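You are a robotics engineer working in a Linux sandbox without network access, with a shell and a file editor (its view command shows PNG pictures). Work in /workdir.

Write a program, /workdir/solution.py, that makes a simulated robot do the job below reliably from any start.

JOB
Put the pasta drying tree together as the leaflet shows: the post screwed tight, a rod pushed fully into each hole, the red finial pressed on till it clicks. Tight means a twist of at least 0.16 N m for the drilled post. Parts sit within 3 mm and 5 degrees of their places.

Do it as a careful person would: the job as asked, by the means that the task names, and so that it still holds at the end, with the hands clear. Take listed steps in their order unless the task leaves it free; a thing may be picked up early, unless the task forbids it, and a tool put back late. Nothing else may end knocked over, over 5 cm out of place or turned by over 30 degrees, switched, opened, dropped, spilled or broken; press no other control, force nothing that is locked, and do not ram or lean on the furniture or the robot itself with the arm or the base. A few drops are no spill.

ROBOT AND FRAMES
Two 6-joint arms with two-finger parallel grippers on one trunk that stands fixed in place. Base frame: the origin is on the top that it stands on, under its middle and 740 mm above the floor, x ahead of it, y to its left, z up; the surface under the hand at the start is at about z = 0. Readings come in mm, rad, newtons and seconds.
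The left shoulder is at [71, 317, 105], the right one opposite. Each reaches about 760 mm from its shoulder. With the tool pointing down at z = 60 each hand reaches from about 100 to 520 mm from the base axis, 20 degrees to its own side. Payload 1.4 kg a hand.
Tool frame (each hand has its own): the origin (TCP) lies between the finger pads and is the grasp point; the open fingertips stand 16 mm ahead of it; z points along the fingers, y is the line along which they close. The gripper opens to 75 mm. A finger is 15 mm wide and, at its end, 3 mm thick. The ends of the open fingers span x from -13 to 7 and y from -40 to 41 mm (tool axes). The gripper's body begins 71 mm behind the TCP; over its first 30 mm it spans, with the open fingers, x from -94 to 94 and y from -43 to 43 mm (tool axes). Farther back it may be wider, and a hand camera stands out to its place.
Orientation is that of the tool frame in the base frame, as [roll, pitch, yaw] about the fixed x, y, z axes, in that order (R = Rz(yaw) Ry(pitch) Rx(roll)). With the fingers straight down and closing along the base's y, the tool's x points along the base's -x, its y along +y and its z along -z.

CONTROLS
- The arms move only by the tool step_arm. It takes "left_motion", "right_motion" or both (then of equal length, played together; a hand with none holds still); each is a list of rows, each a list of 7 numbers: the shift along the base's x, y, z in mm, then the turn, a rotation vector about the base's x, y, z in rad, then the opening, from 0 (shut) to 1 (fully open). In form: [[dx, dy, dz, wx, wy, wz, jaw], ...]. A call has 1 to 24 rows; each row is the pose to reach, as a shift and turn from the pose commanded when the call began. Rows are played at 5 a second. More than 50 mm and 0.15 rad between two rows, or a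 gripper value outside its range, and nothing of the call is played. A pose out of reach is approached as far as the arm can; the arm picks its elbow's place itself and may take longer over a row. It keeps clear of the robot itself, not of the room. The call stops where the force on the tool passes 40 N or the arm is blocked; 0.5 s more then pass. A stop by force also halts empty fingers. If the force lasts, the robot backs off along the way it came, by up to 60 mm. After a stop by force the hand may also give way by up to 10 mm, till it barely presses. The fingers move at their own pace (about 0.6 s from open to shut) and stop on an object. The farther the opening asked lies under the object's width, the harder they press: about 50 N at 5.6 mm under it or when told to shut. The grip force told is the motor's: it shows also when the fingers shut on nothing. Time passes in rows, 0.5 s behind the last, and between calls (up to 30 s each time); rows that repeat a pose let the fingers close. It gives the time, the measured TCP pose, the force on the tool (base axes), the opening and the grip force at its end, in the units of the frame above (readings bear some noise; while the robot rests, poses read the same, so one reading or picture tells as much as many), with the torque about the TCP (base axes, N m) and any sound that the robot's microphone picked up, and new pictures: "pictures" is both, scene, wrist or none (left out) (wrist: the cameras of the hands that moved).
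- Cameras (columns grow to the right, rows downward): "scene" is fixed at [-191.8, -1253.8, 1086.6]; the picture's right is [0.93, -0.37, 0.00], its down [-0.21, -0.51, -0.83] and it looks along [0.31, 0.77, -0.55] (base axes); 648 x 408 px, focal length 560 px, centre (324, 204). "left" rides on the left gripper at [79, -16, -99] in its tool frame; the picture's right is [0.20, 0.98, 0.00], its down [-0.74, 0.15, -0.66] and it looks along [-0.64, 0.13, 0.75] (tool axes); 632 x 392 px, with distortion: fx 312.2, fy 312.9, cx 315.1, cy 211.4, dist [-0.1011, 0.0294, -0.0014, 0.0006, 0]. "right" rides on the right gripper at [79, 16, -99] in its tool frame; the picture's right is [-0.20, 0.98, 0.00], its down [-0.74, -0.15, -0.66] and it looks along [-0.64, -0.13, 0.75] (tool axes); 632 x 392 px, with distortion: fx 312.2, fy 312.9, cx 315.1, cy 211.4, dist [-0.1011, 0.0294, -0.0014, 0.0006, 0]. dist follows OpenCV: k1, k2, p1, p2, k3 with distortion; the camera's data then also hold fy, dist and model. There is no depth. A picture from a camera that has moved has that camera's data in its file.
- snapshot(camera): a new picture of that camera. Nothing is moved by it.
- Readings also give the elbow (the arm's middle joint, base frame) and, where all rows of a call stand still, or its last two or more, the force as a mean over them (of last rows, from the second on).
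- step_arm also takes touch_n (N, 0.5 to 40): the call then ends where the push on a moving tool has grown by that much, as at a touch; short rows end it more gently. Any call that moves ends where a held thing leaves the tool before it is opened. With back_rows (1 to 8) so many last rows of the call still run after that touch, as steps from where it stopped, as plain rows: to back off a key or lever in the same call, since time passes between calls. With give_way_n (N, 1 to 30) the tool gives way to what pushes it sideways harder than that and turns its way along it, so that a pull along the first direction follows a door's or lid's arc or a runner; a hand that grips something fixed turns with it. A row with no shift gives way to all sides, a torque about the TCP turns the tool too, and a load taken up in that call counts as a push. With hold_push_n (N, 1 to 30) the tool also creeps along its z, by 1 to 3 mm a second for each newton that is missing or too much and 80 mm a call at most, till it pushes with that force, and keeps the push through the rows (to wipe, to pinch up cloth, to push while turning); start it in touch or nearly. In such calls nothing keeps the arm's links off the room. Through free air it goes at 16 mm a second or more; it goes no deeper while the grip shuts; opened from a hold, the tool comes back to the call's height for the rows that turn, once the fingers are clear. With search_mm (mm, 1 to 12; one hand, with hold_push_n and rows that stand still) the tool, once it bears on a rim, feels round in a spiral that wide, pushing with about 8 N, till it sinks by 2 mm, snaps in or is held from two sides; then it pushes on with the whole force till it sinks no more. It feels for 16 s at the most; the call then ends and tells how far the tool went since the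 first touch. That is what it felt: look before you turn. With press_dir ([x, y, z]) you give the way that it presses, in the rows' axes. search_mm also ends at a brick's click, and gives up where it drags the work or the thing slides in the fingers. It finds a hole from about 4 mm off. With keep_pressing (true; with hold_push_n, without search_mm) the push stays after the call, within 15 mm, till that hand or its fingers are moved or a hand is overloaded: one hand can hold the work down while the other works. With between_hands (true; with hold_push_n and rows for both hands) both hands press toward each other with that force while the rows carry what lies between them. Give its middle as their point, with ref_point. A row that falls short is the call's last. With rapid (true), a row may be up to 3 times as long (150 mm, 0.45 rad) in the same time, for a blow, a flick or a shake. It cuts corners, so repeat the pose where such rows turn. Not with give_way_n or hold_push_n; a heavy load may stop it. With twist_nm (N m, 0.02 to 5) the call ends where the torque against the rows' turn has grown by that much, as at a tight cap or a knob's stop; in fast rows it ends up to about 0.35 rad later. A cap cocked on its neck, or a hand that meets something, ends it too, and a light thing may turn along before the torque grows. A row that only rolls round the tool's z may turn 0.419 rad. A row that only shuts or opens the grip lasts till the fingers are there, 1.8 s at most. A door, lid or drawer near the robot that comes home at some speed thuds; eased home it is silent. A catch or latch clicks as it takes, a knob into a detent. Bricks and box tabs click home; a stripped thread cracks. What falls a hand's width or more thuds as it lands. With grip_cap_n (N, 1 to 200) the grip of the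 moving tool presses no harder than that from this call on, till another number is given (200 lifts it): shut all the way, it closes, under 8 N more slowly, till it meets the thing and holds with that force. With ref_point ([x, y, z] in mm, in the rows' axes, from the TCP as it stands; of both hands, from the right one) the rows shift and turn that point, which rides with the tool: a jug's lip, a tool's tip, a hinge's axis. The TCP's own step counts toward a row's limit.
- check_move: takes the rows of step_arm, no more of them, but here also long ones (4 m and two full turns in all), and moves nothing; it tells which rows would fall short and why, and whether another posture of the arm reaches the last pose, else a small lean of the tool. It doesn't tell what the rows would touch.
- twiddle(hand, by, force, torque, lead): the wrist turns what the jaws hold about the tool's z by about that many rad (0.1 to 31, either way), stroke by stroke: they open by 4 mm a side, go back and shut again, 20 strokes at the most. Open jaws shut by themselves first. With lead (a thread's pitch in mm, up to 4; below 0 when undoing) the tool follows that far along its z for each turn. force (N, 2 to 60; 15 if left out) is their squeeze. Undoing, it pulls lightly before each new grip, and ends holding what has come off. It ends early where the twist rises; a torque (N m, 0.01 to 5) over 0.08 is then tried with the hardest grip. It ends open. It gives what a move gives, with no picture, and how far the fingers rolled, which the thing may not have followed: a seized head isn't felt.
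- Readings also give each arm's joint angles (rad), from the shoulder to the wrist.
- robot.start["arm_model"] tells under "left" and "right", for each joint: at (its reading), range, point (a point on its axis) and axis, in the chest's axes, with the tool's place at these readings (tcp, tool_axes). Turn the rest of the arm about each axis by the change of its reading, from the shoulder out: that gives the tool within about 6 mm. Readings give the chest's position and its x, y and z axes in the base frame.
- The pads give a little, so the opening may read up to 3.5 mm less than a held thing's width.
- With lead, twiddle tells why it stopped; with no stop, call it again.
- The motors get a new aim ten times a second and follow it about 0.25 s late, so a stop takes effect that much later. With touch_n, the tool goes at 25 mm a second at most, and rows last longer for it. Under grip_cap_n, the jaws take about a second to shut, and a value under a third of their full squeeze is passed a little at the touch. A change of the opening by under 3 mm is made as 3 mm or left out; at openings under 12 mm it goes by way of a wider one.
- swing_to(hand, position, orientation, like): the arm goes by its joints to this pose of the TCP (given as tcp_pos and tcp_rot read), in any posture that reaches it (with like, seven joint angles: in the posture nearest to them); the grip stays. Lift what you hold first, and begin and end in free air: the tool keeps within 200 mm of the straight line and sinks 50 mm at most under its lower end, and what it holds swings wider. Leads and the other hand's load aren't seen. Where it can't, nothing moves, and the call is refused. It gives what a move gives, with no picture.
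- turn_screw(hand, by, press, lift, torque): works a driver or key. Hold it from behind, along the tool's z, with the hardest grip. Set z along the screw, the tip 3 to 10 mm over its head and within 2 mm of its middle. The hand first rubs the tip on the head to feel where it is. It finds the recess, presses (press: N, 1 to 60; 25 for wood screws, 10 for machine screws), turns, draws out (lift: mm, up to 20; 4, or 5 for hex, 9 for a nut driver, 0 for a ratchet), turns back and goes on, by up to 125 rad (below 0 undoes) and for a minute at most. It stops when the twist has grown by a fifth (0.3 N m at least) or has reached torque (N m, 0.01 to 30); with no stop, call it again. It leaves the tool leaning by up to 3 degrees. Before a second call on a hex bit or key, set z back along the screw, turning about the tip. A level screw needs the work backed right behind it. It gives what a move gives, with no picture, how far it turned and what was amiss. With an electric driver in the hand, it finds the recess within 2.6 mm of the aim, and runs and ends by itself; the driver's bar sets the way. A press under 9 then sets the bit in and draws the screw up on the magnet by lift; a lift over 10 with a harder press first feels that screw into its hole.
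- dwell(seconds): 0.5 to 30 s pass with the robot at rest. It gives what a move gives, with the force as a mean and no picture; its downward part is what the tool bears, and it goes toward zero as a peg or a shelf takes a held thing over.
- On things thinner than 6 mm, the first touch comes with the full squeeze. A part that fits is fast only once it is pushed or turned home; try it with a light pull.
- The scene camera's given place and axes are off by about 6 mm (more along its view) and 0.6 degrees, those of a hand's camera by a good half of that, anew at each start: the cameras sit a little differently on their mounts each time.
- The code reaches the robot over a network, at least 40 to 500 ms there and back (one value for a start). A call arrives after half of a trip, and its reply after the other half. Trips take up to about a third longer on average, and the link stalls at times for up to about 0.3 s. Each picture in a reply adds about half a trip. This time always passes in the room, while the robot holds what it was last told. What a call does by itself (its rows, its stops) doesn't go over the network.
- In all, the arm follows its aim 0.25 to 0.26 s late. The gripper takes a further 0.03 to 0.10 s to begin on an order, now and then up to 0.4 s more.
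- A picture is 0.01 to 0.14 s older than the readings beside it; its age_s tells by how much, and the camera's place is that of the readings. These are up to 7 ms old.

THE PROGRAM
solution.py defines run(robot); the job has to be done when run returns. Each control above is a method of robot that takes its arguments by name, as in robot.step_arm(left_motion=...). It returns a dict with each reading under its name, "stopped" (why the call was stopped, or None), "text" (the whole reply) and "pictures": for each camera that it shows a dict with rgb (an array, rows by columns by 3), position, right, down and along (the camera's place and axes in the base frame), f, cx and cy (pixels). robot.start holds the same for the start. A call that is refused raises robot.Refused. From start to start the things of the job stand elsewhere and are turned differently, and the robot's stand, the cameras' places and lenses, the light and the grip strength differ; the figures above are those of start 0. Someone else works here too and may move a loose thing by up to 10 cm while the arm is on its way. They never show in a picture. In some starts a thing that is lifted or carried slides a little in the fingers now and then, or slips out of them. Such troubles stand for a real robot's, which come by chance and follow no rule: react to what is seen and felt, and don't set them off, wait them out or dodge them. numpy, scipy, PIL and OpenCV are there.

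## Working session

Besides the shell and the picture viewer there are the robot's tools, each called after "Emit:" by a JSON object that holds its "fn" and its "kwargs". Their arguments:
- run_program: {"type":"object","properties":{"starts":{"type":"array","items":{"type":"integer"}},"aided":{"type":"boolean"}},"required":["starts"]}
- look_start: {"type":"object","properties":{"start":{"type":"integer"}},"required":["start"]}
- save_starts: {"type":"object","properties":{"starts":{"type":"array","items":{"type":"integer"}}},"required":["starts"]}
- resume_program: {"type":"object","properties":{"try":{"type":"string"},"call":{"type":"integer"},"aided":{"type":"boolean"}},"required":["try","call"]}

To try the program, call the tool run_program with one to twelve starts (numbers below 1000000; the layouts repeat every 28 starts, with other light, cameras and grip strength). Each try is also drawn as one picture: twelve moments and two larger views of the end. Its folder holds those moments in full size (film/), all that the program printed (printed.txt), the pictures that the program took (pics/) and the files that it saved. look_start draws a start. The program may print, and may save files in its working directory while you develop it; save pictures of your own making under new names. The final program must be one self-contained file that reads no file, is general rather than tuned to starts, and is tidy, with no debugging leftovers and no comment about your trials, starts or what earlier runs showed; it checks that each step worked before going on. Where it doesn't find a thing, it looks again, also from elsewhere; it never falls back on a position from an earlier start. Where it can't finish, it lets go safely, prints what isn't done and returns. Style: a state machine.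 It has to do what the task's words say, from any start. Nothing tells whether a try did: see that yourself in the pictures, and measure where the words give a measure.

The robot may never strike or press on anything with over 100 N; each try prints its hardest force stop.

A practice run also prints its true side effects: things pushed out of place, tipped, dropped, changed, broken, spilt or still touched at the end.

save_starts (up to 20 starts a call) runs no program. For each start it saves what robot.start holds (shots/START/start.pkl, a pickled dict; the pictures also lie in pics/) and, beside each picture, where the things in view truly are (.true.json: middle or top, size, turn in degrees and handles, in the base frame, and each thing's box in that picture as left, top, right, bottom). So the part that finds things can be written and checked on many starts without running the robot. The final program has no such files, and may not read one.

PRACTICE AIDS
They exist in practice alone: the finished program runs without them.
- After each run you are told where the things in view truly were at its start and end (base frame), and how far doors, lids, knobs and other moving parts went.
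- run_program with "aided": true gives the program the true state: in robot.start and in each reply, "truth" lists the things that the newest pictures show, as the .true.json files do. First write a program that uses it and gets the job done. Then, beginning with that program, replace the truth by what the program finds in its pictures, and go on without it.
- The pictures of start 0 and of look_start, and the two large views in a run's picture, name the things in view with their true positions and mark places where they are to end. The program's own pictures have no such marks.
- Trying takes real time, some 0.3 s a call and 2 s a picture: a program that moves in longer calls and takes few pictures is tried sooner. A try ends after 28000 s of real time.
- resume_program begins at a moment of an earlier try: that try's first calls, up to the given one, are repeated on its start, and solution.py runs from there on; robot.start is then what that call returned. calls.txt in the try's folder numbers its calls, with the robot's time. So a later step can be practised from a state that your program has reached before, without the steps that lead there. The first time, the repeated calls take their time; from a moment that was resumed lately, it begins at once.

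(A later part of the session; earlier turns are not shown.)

```bash
cd /workdir && cat src/a_geom.py src/b_model.py
```

```text
import copy
import itertools

import cv2
import numpy as np
from scipy import ndimage
from scipy.sparse.csgraph import dijkstra
from scipy.spatial.distance import cdist
from scipy.spatial.transform import Rotation

# ---------------------------------------------------------------- geometry

EX, EY, EZ = np.eye(3)
DEG = np.pi / 180
norm = np.linalg.norm


def unit(v):
    v = np.asarray(v, float)
    return v / np.maximum(norm(v, axis=-1, keepdims=True), 1e-12)


def rot(v):
    return Rotation.from_rotvec(v).as_matrix()


def rotvec(R):
    return Rotation.from_matrix(R).as_rotvec()


def wrap(a):
    return (a + np.pi) % (2 * np.pi) - np.pi


def heading(v):
    return np.arctan2(v[1], v[0])


def level(a):
    return np.array([np.cos(a), np.sin(a), 0.0])


def angle(a, b):
    return np.arctan2(norm(np.cross(a, b)), np.dot(a, b))


def turn_onto(a, b):
    """The least rotation that takes direction a to direction b."""
    return rot(unit(np.cross(a, b)) * angle(a, b))


def pose(R=None, p=None):
    T = np.eye(4)
    if R is not None:
        T[:3, :3] = R
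    if p is not None:
        T[:3, 3] = p
    return T


def inv(T):
    return pose(T[:3, :3].T, -T[:3, :3].T @ T[:3, 3])


def apply(T, p):
    return np.asarray(p, float) @ T[:3, :3].T + T[:3, 3]


def shifted(T, d):
    return pose(p=d) @ T


def turned(T, R, about):
    return pose(R, about - R @ about) @ T


def frame_along(z):
    """Some right-handed axes whose third one is z."""
    z = unit(z)
    x = unit(np.cross(EY if abs(z[1]) < 0.8 else EX, z))
    return np.column_stack([x, np.cross(z, x), z])


def tool_axes(yaw, pitch, roll=0.0):
    """Tool pointing down, tipped forward by pitch towards the heading yaw."""
    return rot(EZ * yaw) @ rot(-EY * pitch) @ np.diag([-1.0, 1, -1]) @ rot(EZ * roll)


# -------------------------------------------------------------- kinematics

HANDS = ("left", "right")
OTHER = {"left": "right", "right": "left"}
SIDE = {"left": 1.0, "right": -1.0}
ARM_BASE = {h: np.array([60.0, 300.0 * SIDE[h], 105.0]) for h in HANDS}
JOINT_AXIS = (2, 1, 1, 1, 2, 0)
LINKS = np.array([[20, 0, 0], [0, 0, 264], [245, 0, 60], [74, 0, 0], [0, 0, 0], [166.3, 0, -44]])
TOOL_ZERO = np.array([[0.0, 0, 1], [0, 1, 0], [-1, 0, 0]])
Q_LOW = np.array([-2.55, -1.535, -1.535, -1.535, -1.535, -2.059])
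Q_HIGH = np.array([2.55, 2.059, 1.483, 1.535, 1.535, 2.059])


def chain(hand, q):
    """Joint origins (n, 7, 3) and link axes (n, 7, 3, 3); the last ones are the tool's."""
    q = np.atleast_2d(q)
    n = len(q)
    points, frames = np.empty((n, 7, 3)), np.empty((n, 7, 3, 3))
    points[:, 0] = ARM_BASE[hand]
    R = np.eye(3)
    cos, sin = np.cos(q), np.sin(q)
    for j, k in enumerate(JOINT_AXIS):
        a, b = (k + 1) % 3, (k + 2) % 3
        step = np.zeros((n, 3, 3))
        step[:, k, k] = 1
        step[:, a, a] = step[:, b, b] = cos[:, j]
        step[:, b, a], step[:, a, b] = sin[:, j], -sin[:, j]
        R = R @ step
        frames[:, j] = R
        points[:, j + 1] = points[:, j] + R @ LINKS[j]
    frames[:, 6] = R @ TOOL_ZERO
    return points, frames


def fk(hand, q):
    points, frames = chain(hand, q)
    return pose(frames[0, 6], points[0, 6])


def ik(hand, T):
    """Joint angles for a tool pose, whatever the joint limits; None if it is too far."""
    w = apply(T, [-44, 0, -166.3]) - ARM_BASE[hand]
    q1 = heading(w)
    c, s = np.cos(q1), np.sin(q1)
    M = np.array([[c, s, 0], [-s, c, 0], [0, 0, 1]]) @ T[:3, :3] @ TOOL_ZERO.T
    pitch = np.arctan2(-M[2, 0], M[0, 0])
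    q5 = np.arcsin(np.clip(M[1, 0], -1, 1))
    q6 = np.arctan2(-M[1, 2], M[1, 1])
    x = np.hypot(w[0], w[1]) - 20 - 74 * np.cos(pitch)
    z = w[2] + 74 * np.sin(pitch)
    upper, fore = 264.0, np.hypot(245, 60)
    bend = (x * x + z * z - upper ** 2 - fore ** 2) / (2 * upper * fore)
    if abs(bend) > 0.985:
        return None
    bend = np.arccos(bend)
    q2 = np.arctan2(x, z) - np.arctan2(fore * np.sin(bend), upper + fore * np.cos(bend))
    q3 = bend - np.arctan2(245, 60)
    return np.array([q1, q2, q3, wrap(pitch - q2 - q3), q5, q6])


def slack(q):
    """How far the nearest joint is from its end."""
    return -1.0 if q is None else float(min((q - Q_LOW).min(), (Q_HIGH - q).min()))


def joints_read(hand, reply):
    a, s = reply[hand + "_joint angles"], SIDE[hand]
    return np.array([-s * a[0], a[1], a[3] - np.pi / 2, a[4], s * (a[5] - np.pi / 2), -s * a[6]])


def jacobian(hand, q):
    points, frames = chain(hand, q)
    axes = np.array([frames[0, j, :, k] for j, k in enumerate(JOINT_AXIS)])
    return np.vstack([np.cross(axes, points[0, 6] - points[0, :6]).T, axes.T])


def pose_read(hand, reply):
    return pose(Rotation.from_euler("xyz", reply[hand + "_tcp_rot"]).as_matrix(), reply[hand + "_tcp_pos"])


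# ------------------------------------------------- where an arm truly stands

OPEN = 75.0
MOUNT = {"left": pose(rot([-0.5998, -0.4877, 1.3038]), [78.8, -16.4, -98.4]),
         "right": pose(rot([-0.5153, -0.6322, 1.6899]), [79.1, 16.1, -99.5])}
STIFFNESS = np.array([80.0, 80, 80, 10, 10, 10])
STICTION = np.array([4.3, 2.8, 2.5, 3.0, 5.0, 7.0]) / 1000
STICTION_PER_NM = np.array([1.6, 1.6, 1.6, 7.0, 10.0, 10.0]) / 1000
FLEX = np.array([0.7, 0.7, 0.8, 5.7, 9.8, 9.8]) / 1000
BACKLASH = np.array([3.0, 0, 0, 0.9, 1.8, 0.8]) / 1000
FINGERTIP = np.array([5.5, 39.2, 16.0])


def joint_torques(hand, q, force, point):
    """Joint torques in N m of a force that acts at a point given in tool axes."""
    arm = fk(hand, q)[:3, :3] @ np.asarray(point, float)
    return jacobian(hand, q).T @ np.r_[force, np.cross(arm, force)] / 1000


def own_weight(hand, q):
    P, F = (a[0] for a in chain(hand, q))
    masses = [((P[1] + P[2]) / 2, 1.2), ((P[2] + P[3]) / 2, 0.85), (0.3 * P[3] + 0.7 * P[4], 0.46),
              (P[4] + 35 * F[4][:, 0], 0.35), (P[4] + 80 * F[5][:, 0], 0.5)]
    places, weights = np.array([p for p, _ in masses]), np.array([m for _, m in masses]) * 9.81e-3
    torque = np.zeros(6)
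    for j in range(1, 6):
        x, y, _ = weights[j - 1:] @ (places[j - 1:] - P[j])
        torque[j] = F[j][:, JOINT_AXIS[j]] @ [-y, x, 0]
    return torque


def stiction(hand, q, load):
    """How far each joint trails its command, which grows with the torque on it."""
    return STICTION + STICTION_PER_NM * abs(own_weight(hand, q) + load)


class ArmModel:
    """Maps the motors' readings to the true joint angles and the true camera pose."""

    def __init__(self, hand):
        self.hand = hand
        self.offset = np.zeros(6)
        self.mount = MOUNT[hand].copy()

    def error(self, q, way, load=0.0):
        """True less read angles; way is each joint's last direction, load the outer torque on it."""
        torque = own_weight(self.hand, q) + load
        leaning = np.tanh(torque / [0.5, 0.3, 0.3, 0.05, 0.05, 0.05])
        return self.offset + FLEX * torque + BACKLASH * (leaning - way * (1 - abs(leaning))) - 0.0004 * way


# ------------------------------------------------------------------ pictures

FINGER_HULL = np.array([[6, 0, 17], [6, 3, 17], [-8, 0, 17], [-8, 3, 17], [-68, 0, -62], [-60, 22, -62],
                        [-26, 0, -72], [-26, 28, -72], [-15, 31, -56], [-14, 0, -52]], float)
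RAIL_HULL = np.array([[x, y, z] for x in (-68, -22) for y in (-72, 72) for z in (-57, -100)], float)


def finger_hulls(width):
    return [(FINGER_HULL + [0, width / 2, 0]) * [1, s, 1] for s in (-1, 1)] + [RAIL_HULL]


class View:
    """A picture together with the pose of its camera."""

    def __init__(self, picture, camera):
        self.rgb = np.ascontiguousarray(picture["rgb"])
        self.colour = self.rgb.astype(np.float32)
        self.dist = np.array(picture.get("dist", np.zeros(5)), float)
        scale = 1.003 if "dist" in picture else 1.0
        self.f = np.array([picture["f"], picture.get("fy", picture["f"])]) * scale
        self.centre = np.array([picture["cx"], picture["cy"]]) - 0.5
        self.clear = np.ones(self.rgb.shape[:2], np.uint8)
        self.screens, self.doubt = np.zeros((0, 4)), 0.5
        self.place(camera)

    def place(self, camera):
        self.camera, self.eye = camera, camera[:3, 3]

    def project(self, points):
        """Pixels of points; those out of the field of view land far outside the picture."""
        p = (np.asarray(points, float) - self.eye) @ self.camera[:3, :3]
        z = np.maximum(p[..., 2], 1.0)
        x, y = p[..., 0] / z, p[..., 1] / z
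        r2 = np.minimum(x * x + y * y, 2.5)
        k1, k2, p1, p2 = self.dist[:4]
        radial, near = 1 + k1 * r2 + k2 * r2 * r2, r2 < 2.5
        u = x * radial + near * (2 * p1 * x * y + p2 * (r2 + 2 * x * x))
        v = y * radial + near * (p1 * (r2 + 2 * y * y) + 2 * p2 * x * y)
        return np.clip(np.stack([u, v], -1) * self.f + self.centre, -8000, 8000)

    def flat(self, uv):
        K = np.array([[self.f[0], 0, self.centre[0]], [0, self.f[1], self.centre[1]], [0, 0, 1]])
        uv = np.asarray(uv, float)
        return cv2.undistortPoints(uv.reshape(-1, 1, 2), K, self.dist).reshape(uv.shape)

    def rays(self, uv):
        xy = self.flat(uv)
        return unit(np.concatenate([xy, np.ones_like(xy[..., :1])], -1) @ self.camera[:3, :3].T)

    def on_plane(self, uv, z):
        d = self.rays(uv)
        return self.eye + d * (z - self.eye[2]) / np.minimum(d[..., 2:], -1e-3)

    def sample(self, uv, image=None):
        image = self.colour if image is None else image
        flat = np.asarray(uv, np.float32).reshape(-1, 2)
        grid = np.zeros((-(-len(flat) // 1000) * 1000 + 1000, 2), np.float32)
        grid[:len(flat)] = flat
        out = cv2.remap(image, grid.reshape(-1, 1000, 2), None, cv2.INTER_LINEAR)
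        return out.reshape(len(grid), -1)[:len(flat)].reshape(uv.shape[:-1] + image.shape[2:])

    def sees(self, uv):
        h, w = self.clear.shape
        u, v = np.round(uv[..., 0]).astype(int), np.round(uv[..., 1]).astype(int)
        inside = (u > 0) & (u < w - 1) & (v > 0) & (v < h - 1)
        return inside & (self.clear[v * inside, u * inside] > 0)

    def blocked(self, points):
        """Which points lie behind one of the spheres known to stand in the way."""
        sight, centres = points - self.eye, self.screens[:, :3] - self.eye
        along = unit(sight) @ centres.T
        return (((centres ** 2).sum(1) - along ** 2 < self.screens[:, 3] ** 2) & (along > 0) &
                (along < norm(sight, axis=-1, keepdims=True))).any(-1)

    def hide(self, points, margin=3):
        """Leaves out the part of the picture that a convex body covers."""
        hull = cv2.convexHull(self.project(points).astype(np.int32))
        cv2.fillConvexPoly(self.clear, hull, 0)
        cv2.polylines(self.clear, [hull], True, 0, 2 * margin)


def picture_pose(picture):
    axes = np.column_stack([picture[k] for k in ("right", "down", "along")])
    return pose(Rotation.from_matrix(axes).as_matrix(), picture["position"])


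def motor_angles(hand, reply):
    """The motors' angles, averaged over the two readings that tell them."""
    q, other = joints_read(hand, reply), ik(hand, pose_read(hand, reply))
    return q if other is None or abs(other - q).max() > 0.01 else (q + other) / 2


# ---------------------------------------------------------- self-calibration

def feature_tracks(views):
    """Spots of the room seen in several views: arrays of view index, spot index and flat pixel."""
    sift = cv2.SIFT_create(900, contrastThreshold=0.015)
    spots, marks = [], []
    for view in views:
        keys, mark = sift.detectAndCompute(cv2.cvtColor(view.rgb, cv2.COLOR_RGB2GRAY), view.clear)
        if mark is None:
            keys, mark = [cv2.KeyPoint(0, 0, 1)], np.ones((1, 128), np.float32)
        spots.append(view.flat(np.array([k.pt for k in keys]) - 0.25))
        marks.append(np.sqrt(mark / mark.sum(1, keepdims=True)))
    groups = {}
    for a, A in enumerate(views):
        for b, B in enumerate(views[:a]):
            if A.camera[:3, 2] @ B.camera[:3, 2] < 0.3:
                continue
            alike = marks[a] @ marks[b].T
            i, j = np.arange(len(alike)), alike.argmax(1)
            best, mutual = alike[i, j], alike.argmax(0)[j] == i
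            alike[i, j] = 0
            ra = unit(np.c_[spots[a][i], np.ones(len(i))] @ A.camera[:3, :3].T)
            rb = unit(np.c_[spots[b][j], np.ones(len(i))] @ B.camera[:3, :3].T)
            keep = mutual & (1 - best < 0.6 * (1 - alike.max(1))) & (abs(np.cross(ra, rb) @ unit(A.eye - B.eye)) < 0.2)
            i, j = i[keep], j[keep]
            if len(i) < 13:
                continue
            inliers = cv2.findEssentialMat(spots[a][i], spots[b][j], np.eye(3), cv2.RANSAC, 0.99, 0.004, 200)[1]
            if inliers is None or inliers.sum() < 12:
                continue
            for x, y in zip(i[inliers[:, 0] > 0], j[inliers[:, 0] > 0]):
                merged = groups.get((a, x), frozenset([(a, x)])) | groups.get((b, y), frozenset([(b, y)]))
                groups.update(dict.fromkeys(merged, merged))
    tracks = sorted(sorted(t) for t in set(groups.values()) if len(t) == len({a for a, _ in t}))
    return (np.array([a for t in tracks for a, _ in t], int), np.array([k for k, t in enumerate(tracks) for _ in t], int),
            np.array([spots[a][i] for t in tracks for a, i in t]).reshape(-1, 2))


def fingertip_pixels(views, mount):
    """The two open fingertips, which stay sharp and dark in the mean of many pictures."""
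    mean = cv2.resize(np.mean([v.colour.mean(2) for v in views], 0), None, fx=4, fy=4, interpolation=cv2.INTER_CUBIC)
    view, tips = views[0], []
    tool = view.camera @ inv(mount)
    for side in (-1, 1):
        tip, root = view.project(apply(tool, np.array([FINGERTIP, FINGERTIP + [-14, 2, -18]]) * [1, side, 1])) * 4 + 1.5
        way = unit(tip - root)
        corner = (tip - 160).astype(int)
        patch = mean[corner[1]:corner[1] + 320, corner[0]:corner[0] + 320]
        parts, count = ndimage.label(patch < (np.percentile(patch, 2) + np.percentile(patch, 60)) / 2)
        if not count:
            return None
        v, u = np.nonzero(parts == 1 + np.bincount(parts.ravel())[1:].argmax())
        dark = np.c_[u, v] + corner
        ahead = dark @ way
        end = dark[ahead > ahead.max() - 10]
        tips.append((end.mean(0) + way * (ahead.max() - (end @ way).mean()) - 1.5) / 4)
    return np.array(tips)


def skew(v):
    z = np.zeros(len(v))
    return np.stack([z, -v[:, 2], v[:, 1], v[:, 2], z, -v[:, 0], -v[:, 1], v[:, 0], z], 1).reshape(-1, 3, 3)


def rough_points(cameras, seen, spot, flat):
    rays = unit(np.einsum("nij,nj->ni", cameras[seen, :3, :3], np.c_[flat, np.ones(len(flat))]))
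    eyes, first = cameras[seen, :3, 3], np.unique(spot, return_index=True)[1]
    options = eyes[first] + np.geomspace(120, 5000, 60)[:, None, None] * rays[first]
    miss = [np.bincount(spot, norm(unit(p[spot] - eyes) - rays, axis=1)) for p in options]
    return options[np.argmin(miss, 0), np.arange(len(first))]


def calibrate(models, shots):
    """Bundle adjustment of joint offsets and camera mounts over shots of (hand, angles, way, view).

    Returns the number of well-fitting sightings for each hand, and the spots whose place is sure."""
    views, n = [s[3] for s in shots], len(shots)
    seen, spot, flat = feature_tracks(views)
    owner = np.array([HANDS.index(s[0]) for s in shots])
    if len(seen) < 100:
        return np.zeros(2), np.zeros((0, 3))
    tips = {}
    for hand in HANDS:
        own = [s[3] for s in shots if s[0] == hand]
        pixels = fingertip_pixels(own, models[hand].mount)
        if pixels is not None:
            tips[hand] = own[0].flat(pixels)
    spread = np.r_[np.tile([0.03, 0.015, 0.015, 0.05, 0.03, 0.05, 3, 3, 6, 0.0035, 0.0035, 0.003], 2),
                   np.tile([0.45, 0.45, 0.45, 0.0012, 0.0012, 0.0015], n)]
    x, f, rows = np.zeros(len(spread)), 312.0, np.arange(len(seen))
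    for step, tolerance in enumerate([30] * 3 + [10] * 3 + [4] * 3 + [2] * 4 + [0.7] * 8):
        cameras, spreading = np.zeros((n, 4, 4)), np.c_[np.zeros((6 * n, 24)), np.eye(6 * n)]
        for k, hand in enumerate(HANDS):
            models[hand].offset = x[12 * k:12 * k + 6].copy()
            models[hand].mount = MOUNT[hand] @ pose(rot(x[12 * k + 9:12 * k + 12]), x[12 * k + 6:12 * k + 9])
        for i, (hand, q, way, _) in enumerate(shots):
            q = q + models[hand].error(q, way)
            tool, J, own = fk(hand, q), jacobian(hand, q), x[24 + 6 * i:30 + 6 * i]
            C = tool @ models[hand].mount
            J[:3] += np.cross(J[3:].T, C[:3, 3] - tool[:3, 3]).T
            spreading[6 * i:6 * i + 6, 12 * owner[i]:12 * owner[i] + 12] = np.c_[J, np.kron(np.eye(2), C[:3, :3])]
            cameras[i] = pose(rot(own[3:]) @ C[:3, :3], C[:3, 3] + own[:3])
        if step in (0, 3, 6, 9):
            points = rough_points(cameras, seen, spot, flat)
        R, sight = cameras[seen, :3, :3], points[spot] - cameras[seen, :3, 3]
        p = np.einsum("nji,nj->ni", R, sight)
        z = np.maximum(p[:, 2:], 30)
        miss = (p[:, :2] / z - flat) * f
        weight = (p[:, 2] > 30) / np.sqrt(1 + (miss ** 2).sum(1) / tolerance ** 2) / max(0.5, tolerance / 3)
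        D = np.concatenate([np.eye(2) / z[:, None], (-p[:, :2] / z ** 2)[..., None]], 2) * f * weight[:, None, None]
        Jp = D @ R.transpose(0, 2, 1)
        Jc = np.concatenate([-Jp, Jp @ skew(sight)], 2)
        r = (miss * weight[:, None])[..., None]
        Hp = np.eye(3) * (30 / norm(points - [200, 0, 250], axis=1) ** 2)[:, None, None]
        Hc, W = np.zeros((n, 6, n, 6)), np.zeros((len(points), n, 6, 3))
        gp, gc = np.zeros((len(points), 3, 1)), np.zeros((n, 6, 1))
        np.add.at(Hp, spot, Jp.transpose(0, 2, 1) @ Jp)
        np.add.at(gp, spot, Jp.transpose(0, 2, 1) @ r)
        np.add.at(gc, seen, Jc.transpose(0, 2, 1) @ r)
        np.add.at(Hc.transpose(0, 2, 1, 3), (seen, seen), Jc.transpose(0, 2, 1) @ Jc)
        W[spot[rows], seen[rows]] = Jc.transpose(0, 2, 1) @ Jp
        W, Hp = W.reshape(len(points), 6 * n, 3), np.linalg.inv(Hp)
        Y = W @ Hp
        H = Hc.reshape(6 * n, 6 * n) - np.tensordot(Y, W, ([0, 2], [0, 2]))
        g = gc.ravel() - (Y @ gp).sum(0)[:, 0]
        H, g = spreading.T @ H @ spreading + np.diag(spread ** -2.0), spreading.T @ g + x / spread ** 2
        for hand, seen_at in tips.items():
            part = slice(12 * HANDS.index(hand) + 6, 12 * HANDS.index(hand) + 12)
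            for side, target in zip((-1, 1), seen_at):
                t = apply(inv(models[hand].mount), FINGERTIP * [1, side, 1])
                off = (t[:2] / t[2] - target) * f
                J = f / t[2] * np.c_[np.eye(2), -t[:2] / t[2]] @ np.c_[-np.eye(3), skew(t[None])[0]]
                trust = 1 / 0.5 ** 2 / (1 + off @ off / (3 * tolerance) ** 2)
                H[part, part] += trust * J.T @ J
                g[part] += trust * J.T @ off
        dx = -np.linalg.solve(H, g)
        x += dx
        points = points - (Hp @ (gp + W.transpose(0, 2, 1) @ (spreading @ dx)[:, None]))[..., 0]
    for view, C in zip(views, cameras):
        view.place(C)
    good = norm(miss, axis=1) < 1
    sure = (np.bincount(spot, good) > 2 * np.bincount(spot, ~good)) & (np.trace(Hp, axis1=1, axis2=2) < 8 ** 2)
    return np.bincount(owner[seen[good]], minlength=2), points[sure]
```

```bash
cd /workdir && cat src/c_motion.py src/d_survey.py
```

```text
# -------------------------------------------------------- keeping arms clear

def body_spheres():
    """Spheres round an arm's links as rows of link, centre in the link's axes, radius."""
    rows = [(1, 0, 0, z, 48) for z in (60, 110, 160, 210, 264)]
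    rows += [(2, x, 0, 60, 44) for x in (10, 60, 110, 160, 205, 245)]
    rows += [(3, 35, 0, 10, 44), (3, 74, 0, 62, 44), (3, 74, 0, 0, 42), (5, 40, 0, 0, 38)]
    rows += [(6, -44, y, -82, 29) for y in (-25, 0, 25)]
    rows += [(6, x, y, -82, 13) for x in (-83, -5) for y in (-31, -10, 10, 31)]
    rows += [(6, x, 0, z, r) for x, z, r in ((0, -118, 11), (20, -116, 12), (40, -113, 14), (60, -110, 16))]
    return np.array(rows, float)


BODY = body_spheres()
FINGER = np.array([[-1, 2, 9, 8], [-7, 3, -4, 11], [-16, 5, -19, 14], [-18, 12, -40, 15], [-38, 8, -38, 15],
                   [-27, 17, -58, 18], [-52, 15, -62, 19]], float)
CAMERA_BALL = np.array([84.0, 16, -105, 22])
FOREARM_MIDDLE, FIRST_TOOL_BALL, FIRST_FINGER_BALL = 8, 15, len(BODY) + 1


def arm_spheres(hand, q, width, held=()):
    """Centres (n, m, 3) and radii (m) of the spheres round an arm and what it holds."""
    fingers = [(FINGER + [0, width / 2, 0, 0]) * [1, s, 1, 1] for s in (-1, 1)]
    extra = np.vstack([CAMERA_BALL * [1, -SIDE[hand], 1, 1], *fingers, np.reshape(held, (-1, 4))])
    balls = np.vstack([BODY, np.c_[np.full(len(extra), 6), extra]])
    link = balls[:, 0].astype(int)
    points, frames = chain(hand, q)
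    return points[:, link] + np.einsum("nmij,mj->nmi", frames[:, link], balls[:, 1:4]), balls[:, 4]


def beads(a, b, radius):
    """Spheres along a cylinder."""
    count = int(norm(np.subtract(b, a)) / (1.5 * radius)) + 2
    return np.c_[np.linspace(a, b, count), np.full(count, radius)]


def capsule(a, b, radius):
    return np.r_[a, b, radius].astype(float)


def capsule_gaps(points, capsules):
    """Distance of each point from the nearest capsule."""
    gaps = np.full(points.shape[:-1], 1e4)
    for c in capsules:
        d, way = points - c[:3], c[3:6] - c[:3]
        t = np.clip(d @ way / max(way @ way, 1e-9), 0, 1)
        gaps = np.minimum(gaps, norm(d - t[..., None] * way, axis=-1) - c[6])
    return gaps


FIXTURES = [capsule([-10, 0, 0], [-10, 0, 900], 35), capsule([-10, 0, 0], [-10, 0, 40], 65)] + \
           [capsule(ARM_BASE[h] * [1, 1, 0], ARM_BASE[h], 62) for h in HANDS]


# -------------------------------------------------------------------- motion

class Trouble(Exception):
    """A step did not work out."""


class Arm:
    def __init__(self, hand, reply):
        self.hand, self.model = hand, ArmModel(hand)
        self.command = pose_read(hand, reply)
        self.jaw = float(np.clip(reply[hand + "_grip_width"], 0, OPEN))
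        self.weight, self.weight_at, self.held = 0.0, np.zeros(3), np.zeros((0, 4))
        self.read(reply, True)

    def load(self, q):
        return joint_torques(self.hand, q, -EZ * self.weight, self.weight_at)

    def read(self, reply, free):
        """Takes in a reply; in free air, a lag well beyond the friction means the command lies elsewhere."""
        self.motors = motor_angles(self.hand, reply)
        self.width = reply[self.hand + "_grip_width"]
        load = self.load(self.motors)
        rest = self.motors - load / STIFFNESS
        self.aim = ik(self.hand, self.command)
        if self.aim is None:
            self.aim, self.command = rest, fk(self.hand, rest)
        lag = self.aim - rest
        band = stiction(self.hand, self.motors, load if free else load - lag * STIFFNESS)
        if free:
            self.aim = rest + np.clip(lag, -band - 0.012, band + 0.012)
            self.command = fk(self.hand, self.aim)
        self.way = np.clip(lag / band, -1, 1)
        self.strain = np.zeros(6) if free else (self.way * band - lag) * STIFFNESS
        self.q = self.motors + self.model.error(self.motors, self.way, load + self.strain)
        self.pose = fk(self.hand, self.q)

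    def aim_for(self, q, way, push=None):
        """The motor command that brings the joints to the true angles q when they arrive going this way.

        push is a force for the tool to exert there, and the point in tool axes at which it does."""
        load = self.load(q) - (0 if push is None else joint_torques(self.hand, q, *push))
        return q - self.model.error(q, way, load) - load / STIFFNESS + stiction(self.hand, q, load) * way

    def exerted(self, point):
        """The force that the tool exerts, if it all acts at this point."""
        J = np.array([joint_torques(self.hand, self.q, e, point) for e in np.eye(3)]).T / np.sqrt(STIFFNESS)[:, None]
        return -np.linalg.lstsq(J, self.strain / np.sqrt(STIFFNESS), rcond=None)[0]


def paced(hand, aims, pace):
    """Resamples a path of motor commands into rows that keep within a row's limits."""
    fine = np.vstack([np.linspace(a, b, 8, endpoint=False) for a, b in zip(aims, aims[1:])] + [aims[-1:]])
    points, frames = chain(hand, fine)
    turns = Rotation.from_matrix(frames[1:, 6] @ frames[:-1, 6].transpose(0, 2, 1)).magnitude()
    cost = np.max([norm(np.diff(points[:, 6], axis=0), axis=1) / 42, turns / 0.135,
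                   abs(np.diff(fine, axis=0)).max(1) / 0.2], 0) / pace
    total = np.r_[0, np.cumsum(cost + 1e-9)]
    steps = np.ones(int(total[-1]) + 1) if total[-1] < 1 else np.r_[0.5, np.ones(int(total[-1])), 0.5]
    marks = np.cumsum(steps) / steps.sum() * total[-1]
    return np.column_stack([np.interp(marks, total, fine[:, j]) for j in range(6)])


class Rig:
    """Both arms and their cameras, in true poses."""

    def __init__(self, robot):
        self.robot = robot
        self.arms = {h: Arm(h, robot.start) for h in HANDS}
        self.touching = set()
        self.reply = robot.start

    def take(self, reply):
        self.reply = reply
        for hand, arm in self.arms.items():
            arm.read(reply, hand not in self.touching)

    def play(self, aims, jaws=None, rest=1, **options):
        """Plays rows of motor commands for one or both hands; returns why it stopped early, or None."""
        count = max(len(rows) for rows in aims.values()) + rest
        poses, openings = {}, {}
        for hand, rows in aims.items():
            poses[hand] = [fk(hand, rows[min(i, len(rows) - 1)]) for i in range(count)]
            wanted = np.atleast_1d((jaws or {}).get(hand, self.arms[hand].jaw))
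            openings[hand] = [float(wanted[min(i, len(wanted) - 1)]) for i in range(count)]
        for part in np.array_split(np.arange(count), -(-count // 24)):
            motions = {}
            for hand in aims:
                start = self.arms[hand].command
                motions[hand + "_motion"] = [
                    np.r_[poses[hand][i][:3, 3] - start[:3, 3], rotvec(poses[hand][i][:3, :3] @ start[:3, :3].T),
                          np.clip(openings[hand][i] / OPEN, 0, 1)].tolist() for i in part]
            reply = self.robot.step_arm(**motions, **options)
            for hand in aims:
                self.arms[hand].command, self.arms[hand].jaw = poses[hand][part[-1]], openings[hand][part[-1]]
                if reply["stopped"]:
                    self.arms[hand].command = pose_read(hand, reply)
            self.take(reply)
            if reply["stopped"] or "out of reach" in reply["text"]:
                return reply["stopped"] or "out of reach"
        return None

    def rows(self, hand, path, pace=1.0, push=None):
        """Rows of motor commands along a path of true joint angles."""
        arm = self.arms[hand]
        aims, way, last = [arm.aim], arm.way, arm.q
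        for q in path:
            way = np.clip(way + (q - last) / 0.002, -1, 1)
            aims.append(arm.aim_for(q, way, push))
            last = q
        return paced(hand, np.array(aims), pace)

    def follow(self, hand, path, pace=1.0, jaw=None, push=None, **options):
        return self.play({hand: self.rows(hand, path, pace, push)}, None if jaw is None else {hand: jaw}, **options)

    def settle(self, hand, T, point=(0, 0, 0), within=1.0, tries=4):
        """Corrects the pose until a point of the tool is where T would put it."""
        arm = self.arms[hand]
        for _ in range(tries):
            if norm(apply(arm.pose, point) - apply(T, point)) < within:
                break
            self.follow(hand, [ik(hand, T)], rest=0)

    def set_jaw(self, hand, width, **options):
        self.play({hand: [self.arms[hand].aim]}, {hand: width}, rest=2, **options)
        return self.arms[hand].width

    def look(self, hand, margin=3):
        arm = self.arms[hand]
        picture = self.robot.snapshot(camera=hand)["pictures"][hand]
        view = View(picture, arm.pose @ arm.model.mount)
        for hull in finger_hulls(arm.width):
            view.hide(apply(arm.pose, hull), margin)
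        return view


# ------------------------------------------------------------ the first look

HOME = np.array([0, -0.2, -0.2, 1.35, 0, 0])
SURVEY = {
    "left": np.array([
        [0.77, 0.0, -0.53, 1.34, -0.22, 1.58], [0.62, 0.12, -0.02, 1.33, 0.49, 1.77],
        [0.03, -0.61, 0.26, 1.29, 0.68, 1.72], [-0.66, -0.57, 0.61, 1.19, 0.91, 1.65],
        [-0.85, -0.18, 0.85, 0.11, 1.03, 1.81], [-0.51, 0.26, 0.09, 0.9, 1.11, 1.21],
        [-0.54, 0.61, -1.08, 0.81, 0.6, 1.76], [-0.46, -0.42, 0.3, 1.28, -0.04, 1.25],
        [-0.91, -0.58, 0.71, 0.9, -0.01, -1.24], [-0.67, -0.41, -0.01, 1.17, 0.19, -1.62],
        [1.39, -0.01, -0.07, 1.25, -0.81, -1.82], [0.81, -0.56, 0.44, 1.27, -1.11, -1.1],
        [0.35, -0.29, -0.1, 1.41, -0.6, -1.18], [-0.1, 0.41, -0.12, 1.07, -1.06, -1.08],
        [0.41, 0.82, -1.06, 1.36, -1.11, -0.44], [1.01, -0.29, 0.24, 1.37, -0.51, 0.48]]),
    "right": np.array([
        [-0.99, -0.11, -0.12, 1.22, 0.27, -1.56], [-0.65, -0.65, -0.16, 1.34, -0.02, -1.69],
        [0.05, -0.47, 0.17, 1.35, -0.72, -1.64], [0.5, -0.01, 0.48, 0.56, -1.14, -1.8],
        [0.96, -0.33, 0.4, 1.16, -0.82, -1.64], [1.06, -0.22, -0.12, 1.37, -0.5, -1.28],
        [0.36, 0.49, -0.78, 1.34, 0.13, -1.73], [0.86, -0.69, 0.13, 1.3, 0.32, 1.25],
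        [0.39, -0.25, -0.12, 1.41, 0.12, 1.26], [0.52, -0.67, 0.25, 1.37, -0.3, 1.54],
        [-0.41, 0.41, -0.56, 1.33, 1.07, 1.84], [0.29, -0.42, 0.94, 0.26, 1.08, 1.48],
        [-0.23, -0.6, 0.86, 0.61, 1.04, 1.53], [-0.52, -0.65, 0.83, 1.09, 1.09, 1.1],
        [-0.98, -0.46, 0.76, 1.11, 0.87, 0.36], [-0.95, 0.07, 0.04, 1.13, 0.97, 0.05]]),
}


def survey(rig):
    """Takes both hand cameras through varied postures over the table; returns the shots."""
    shots = []
    for stop in [dict.fromkeys(HANDS, HOME)] + [dict(zip(HANDS, qs)) for qs in zip(*SURVEY.values())] + \
            [dict.fromkeys(HANDS, HOME)]:
        rig.play({h: rig.rows(h, np.linspace(rig.arms[h].q, stop[h], 6)[1:]) for h in HANDS})
        shots += [(h, arm.motors, arm.way, rig.look(h, 12)) for h, arm in rig.arms.items()]
    return shots
```

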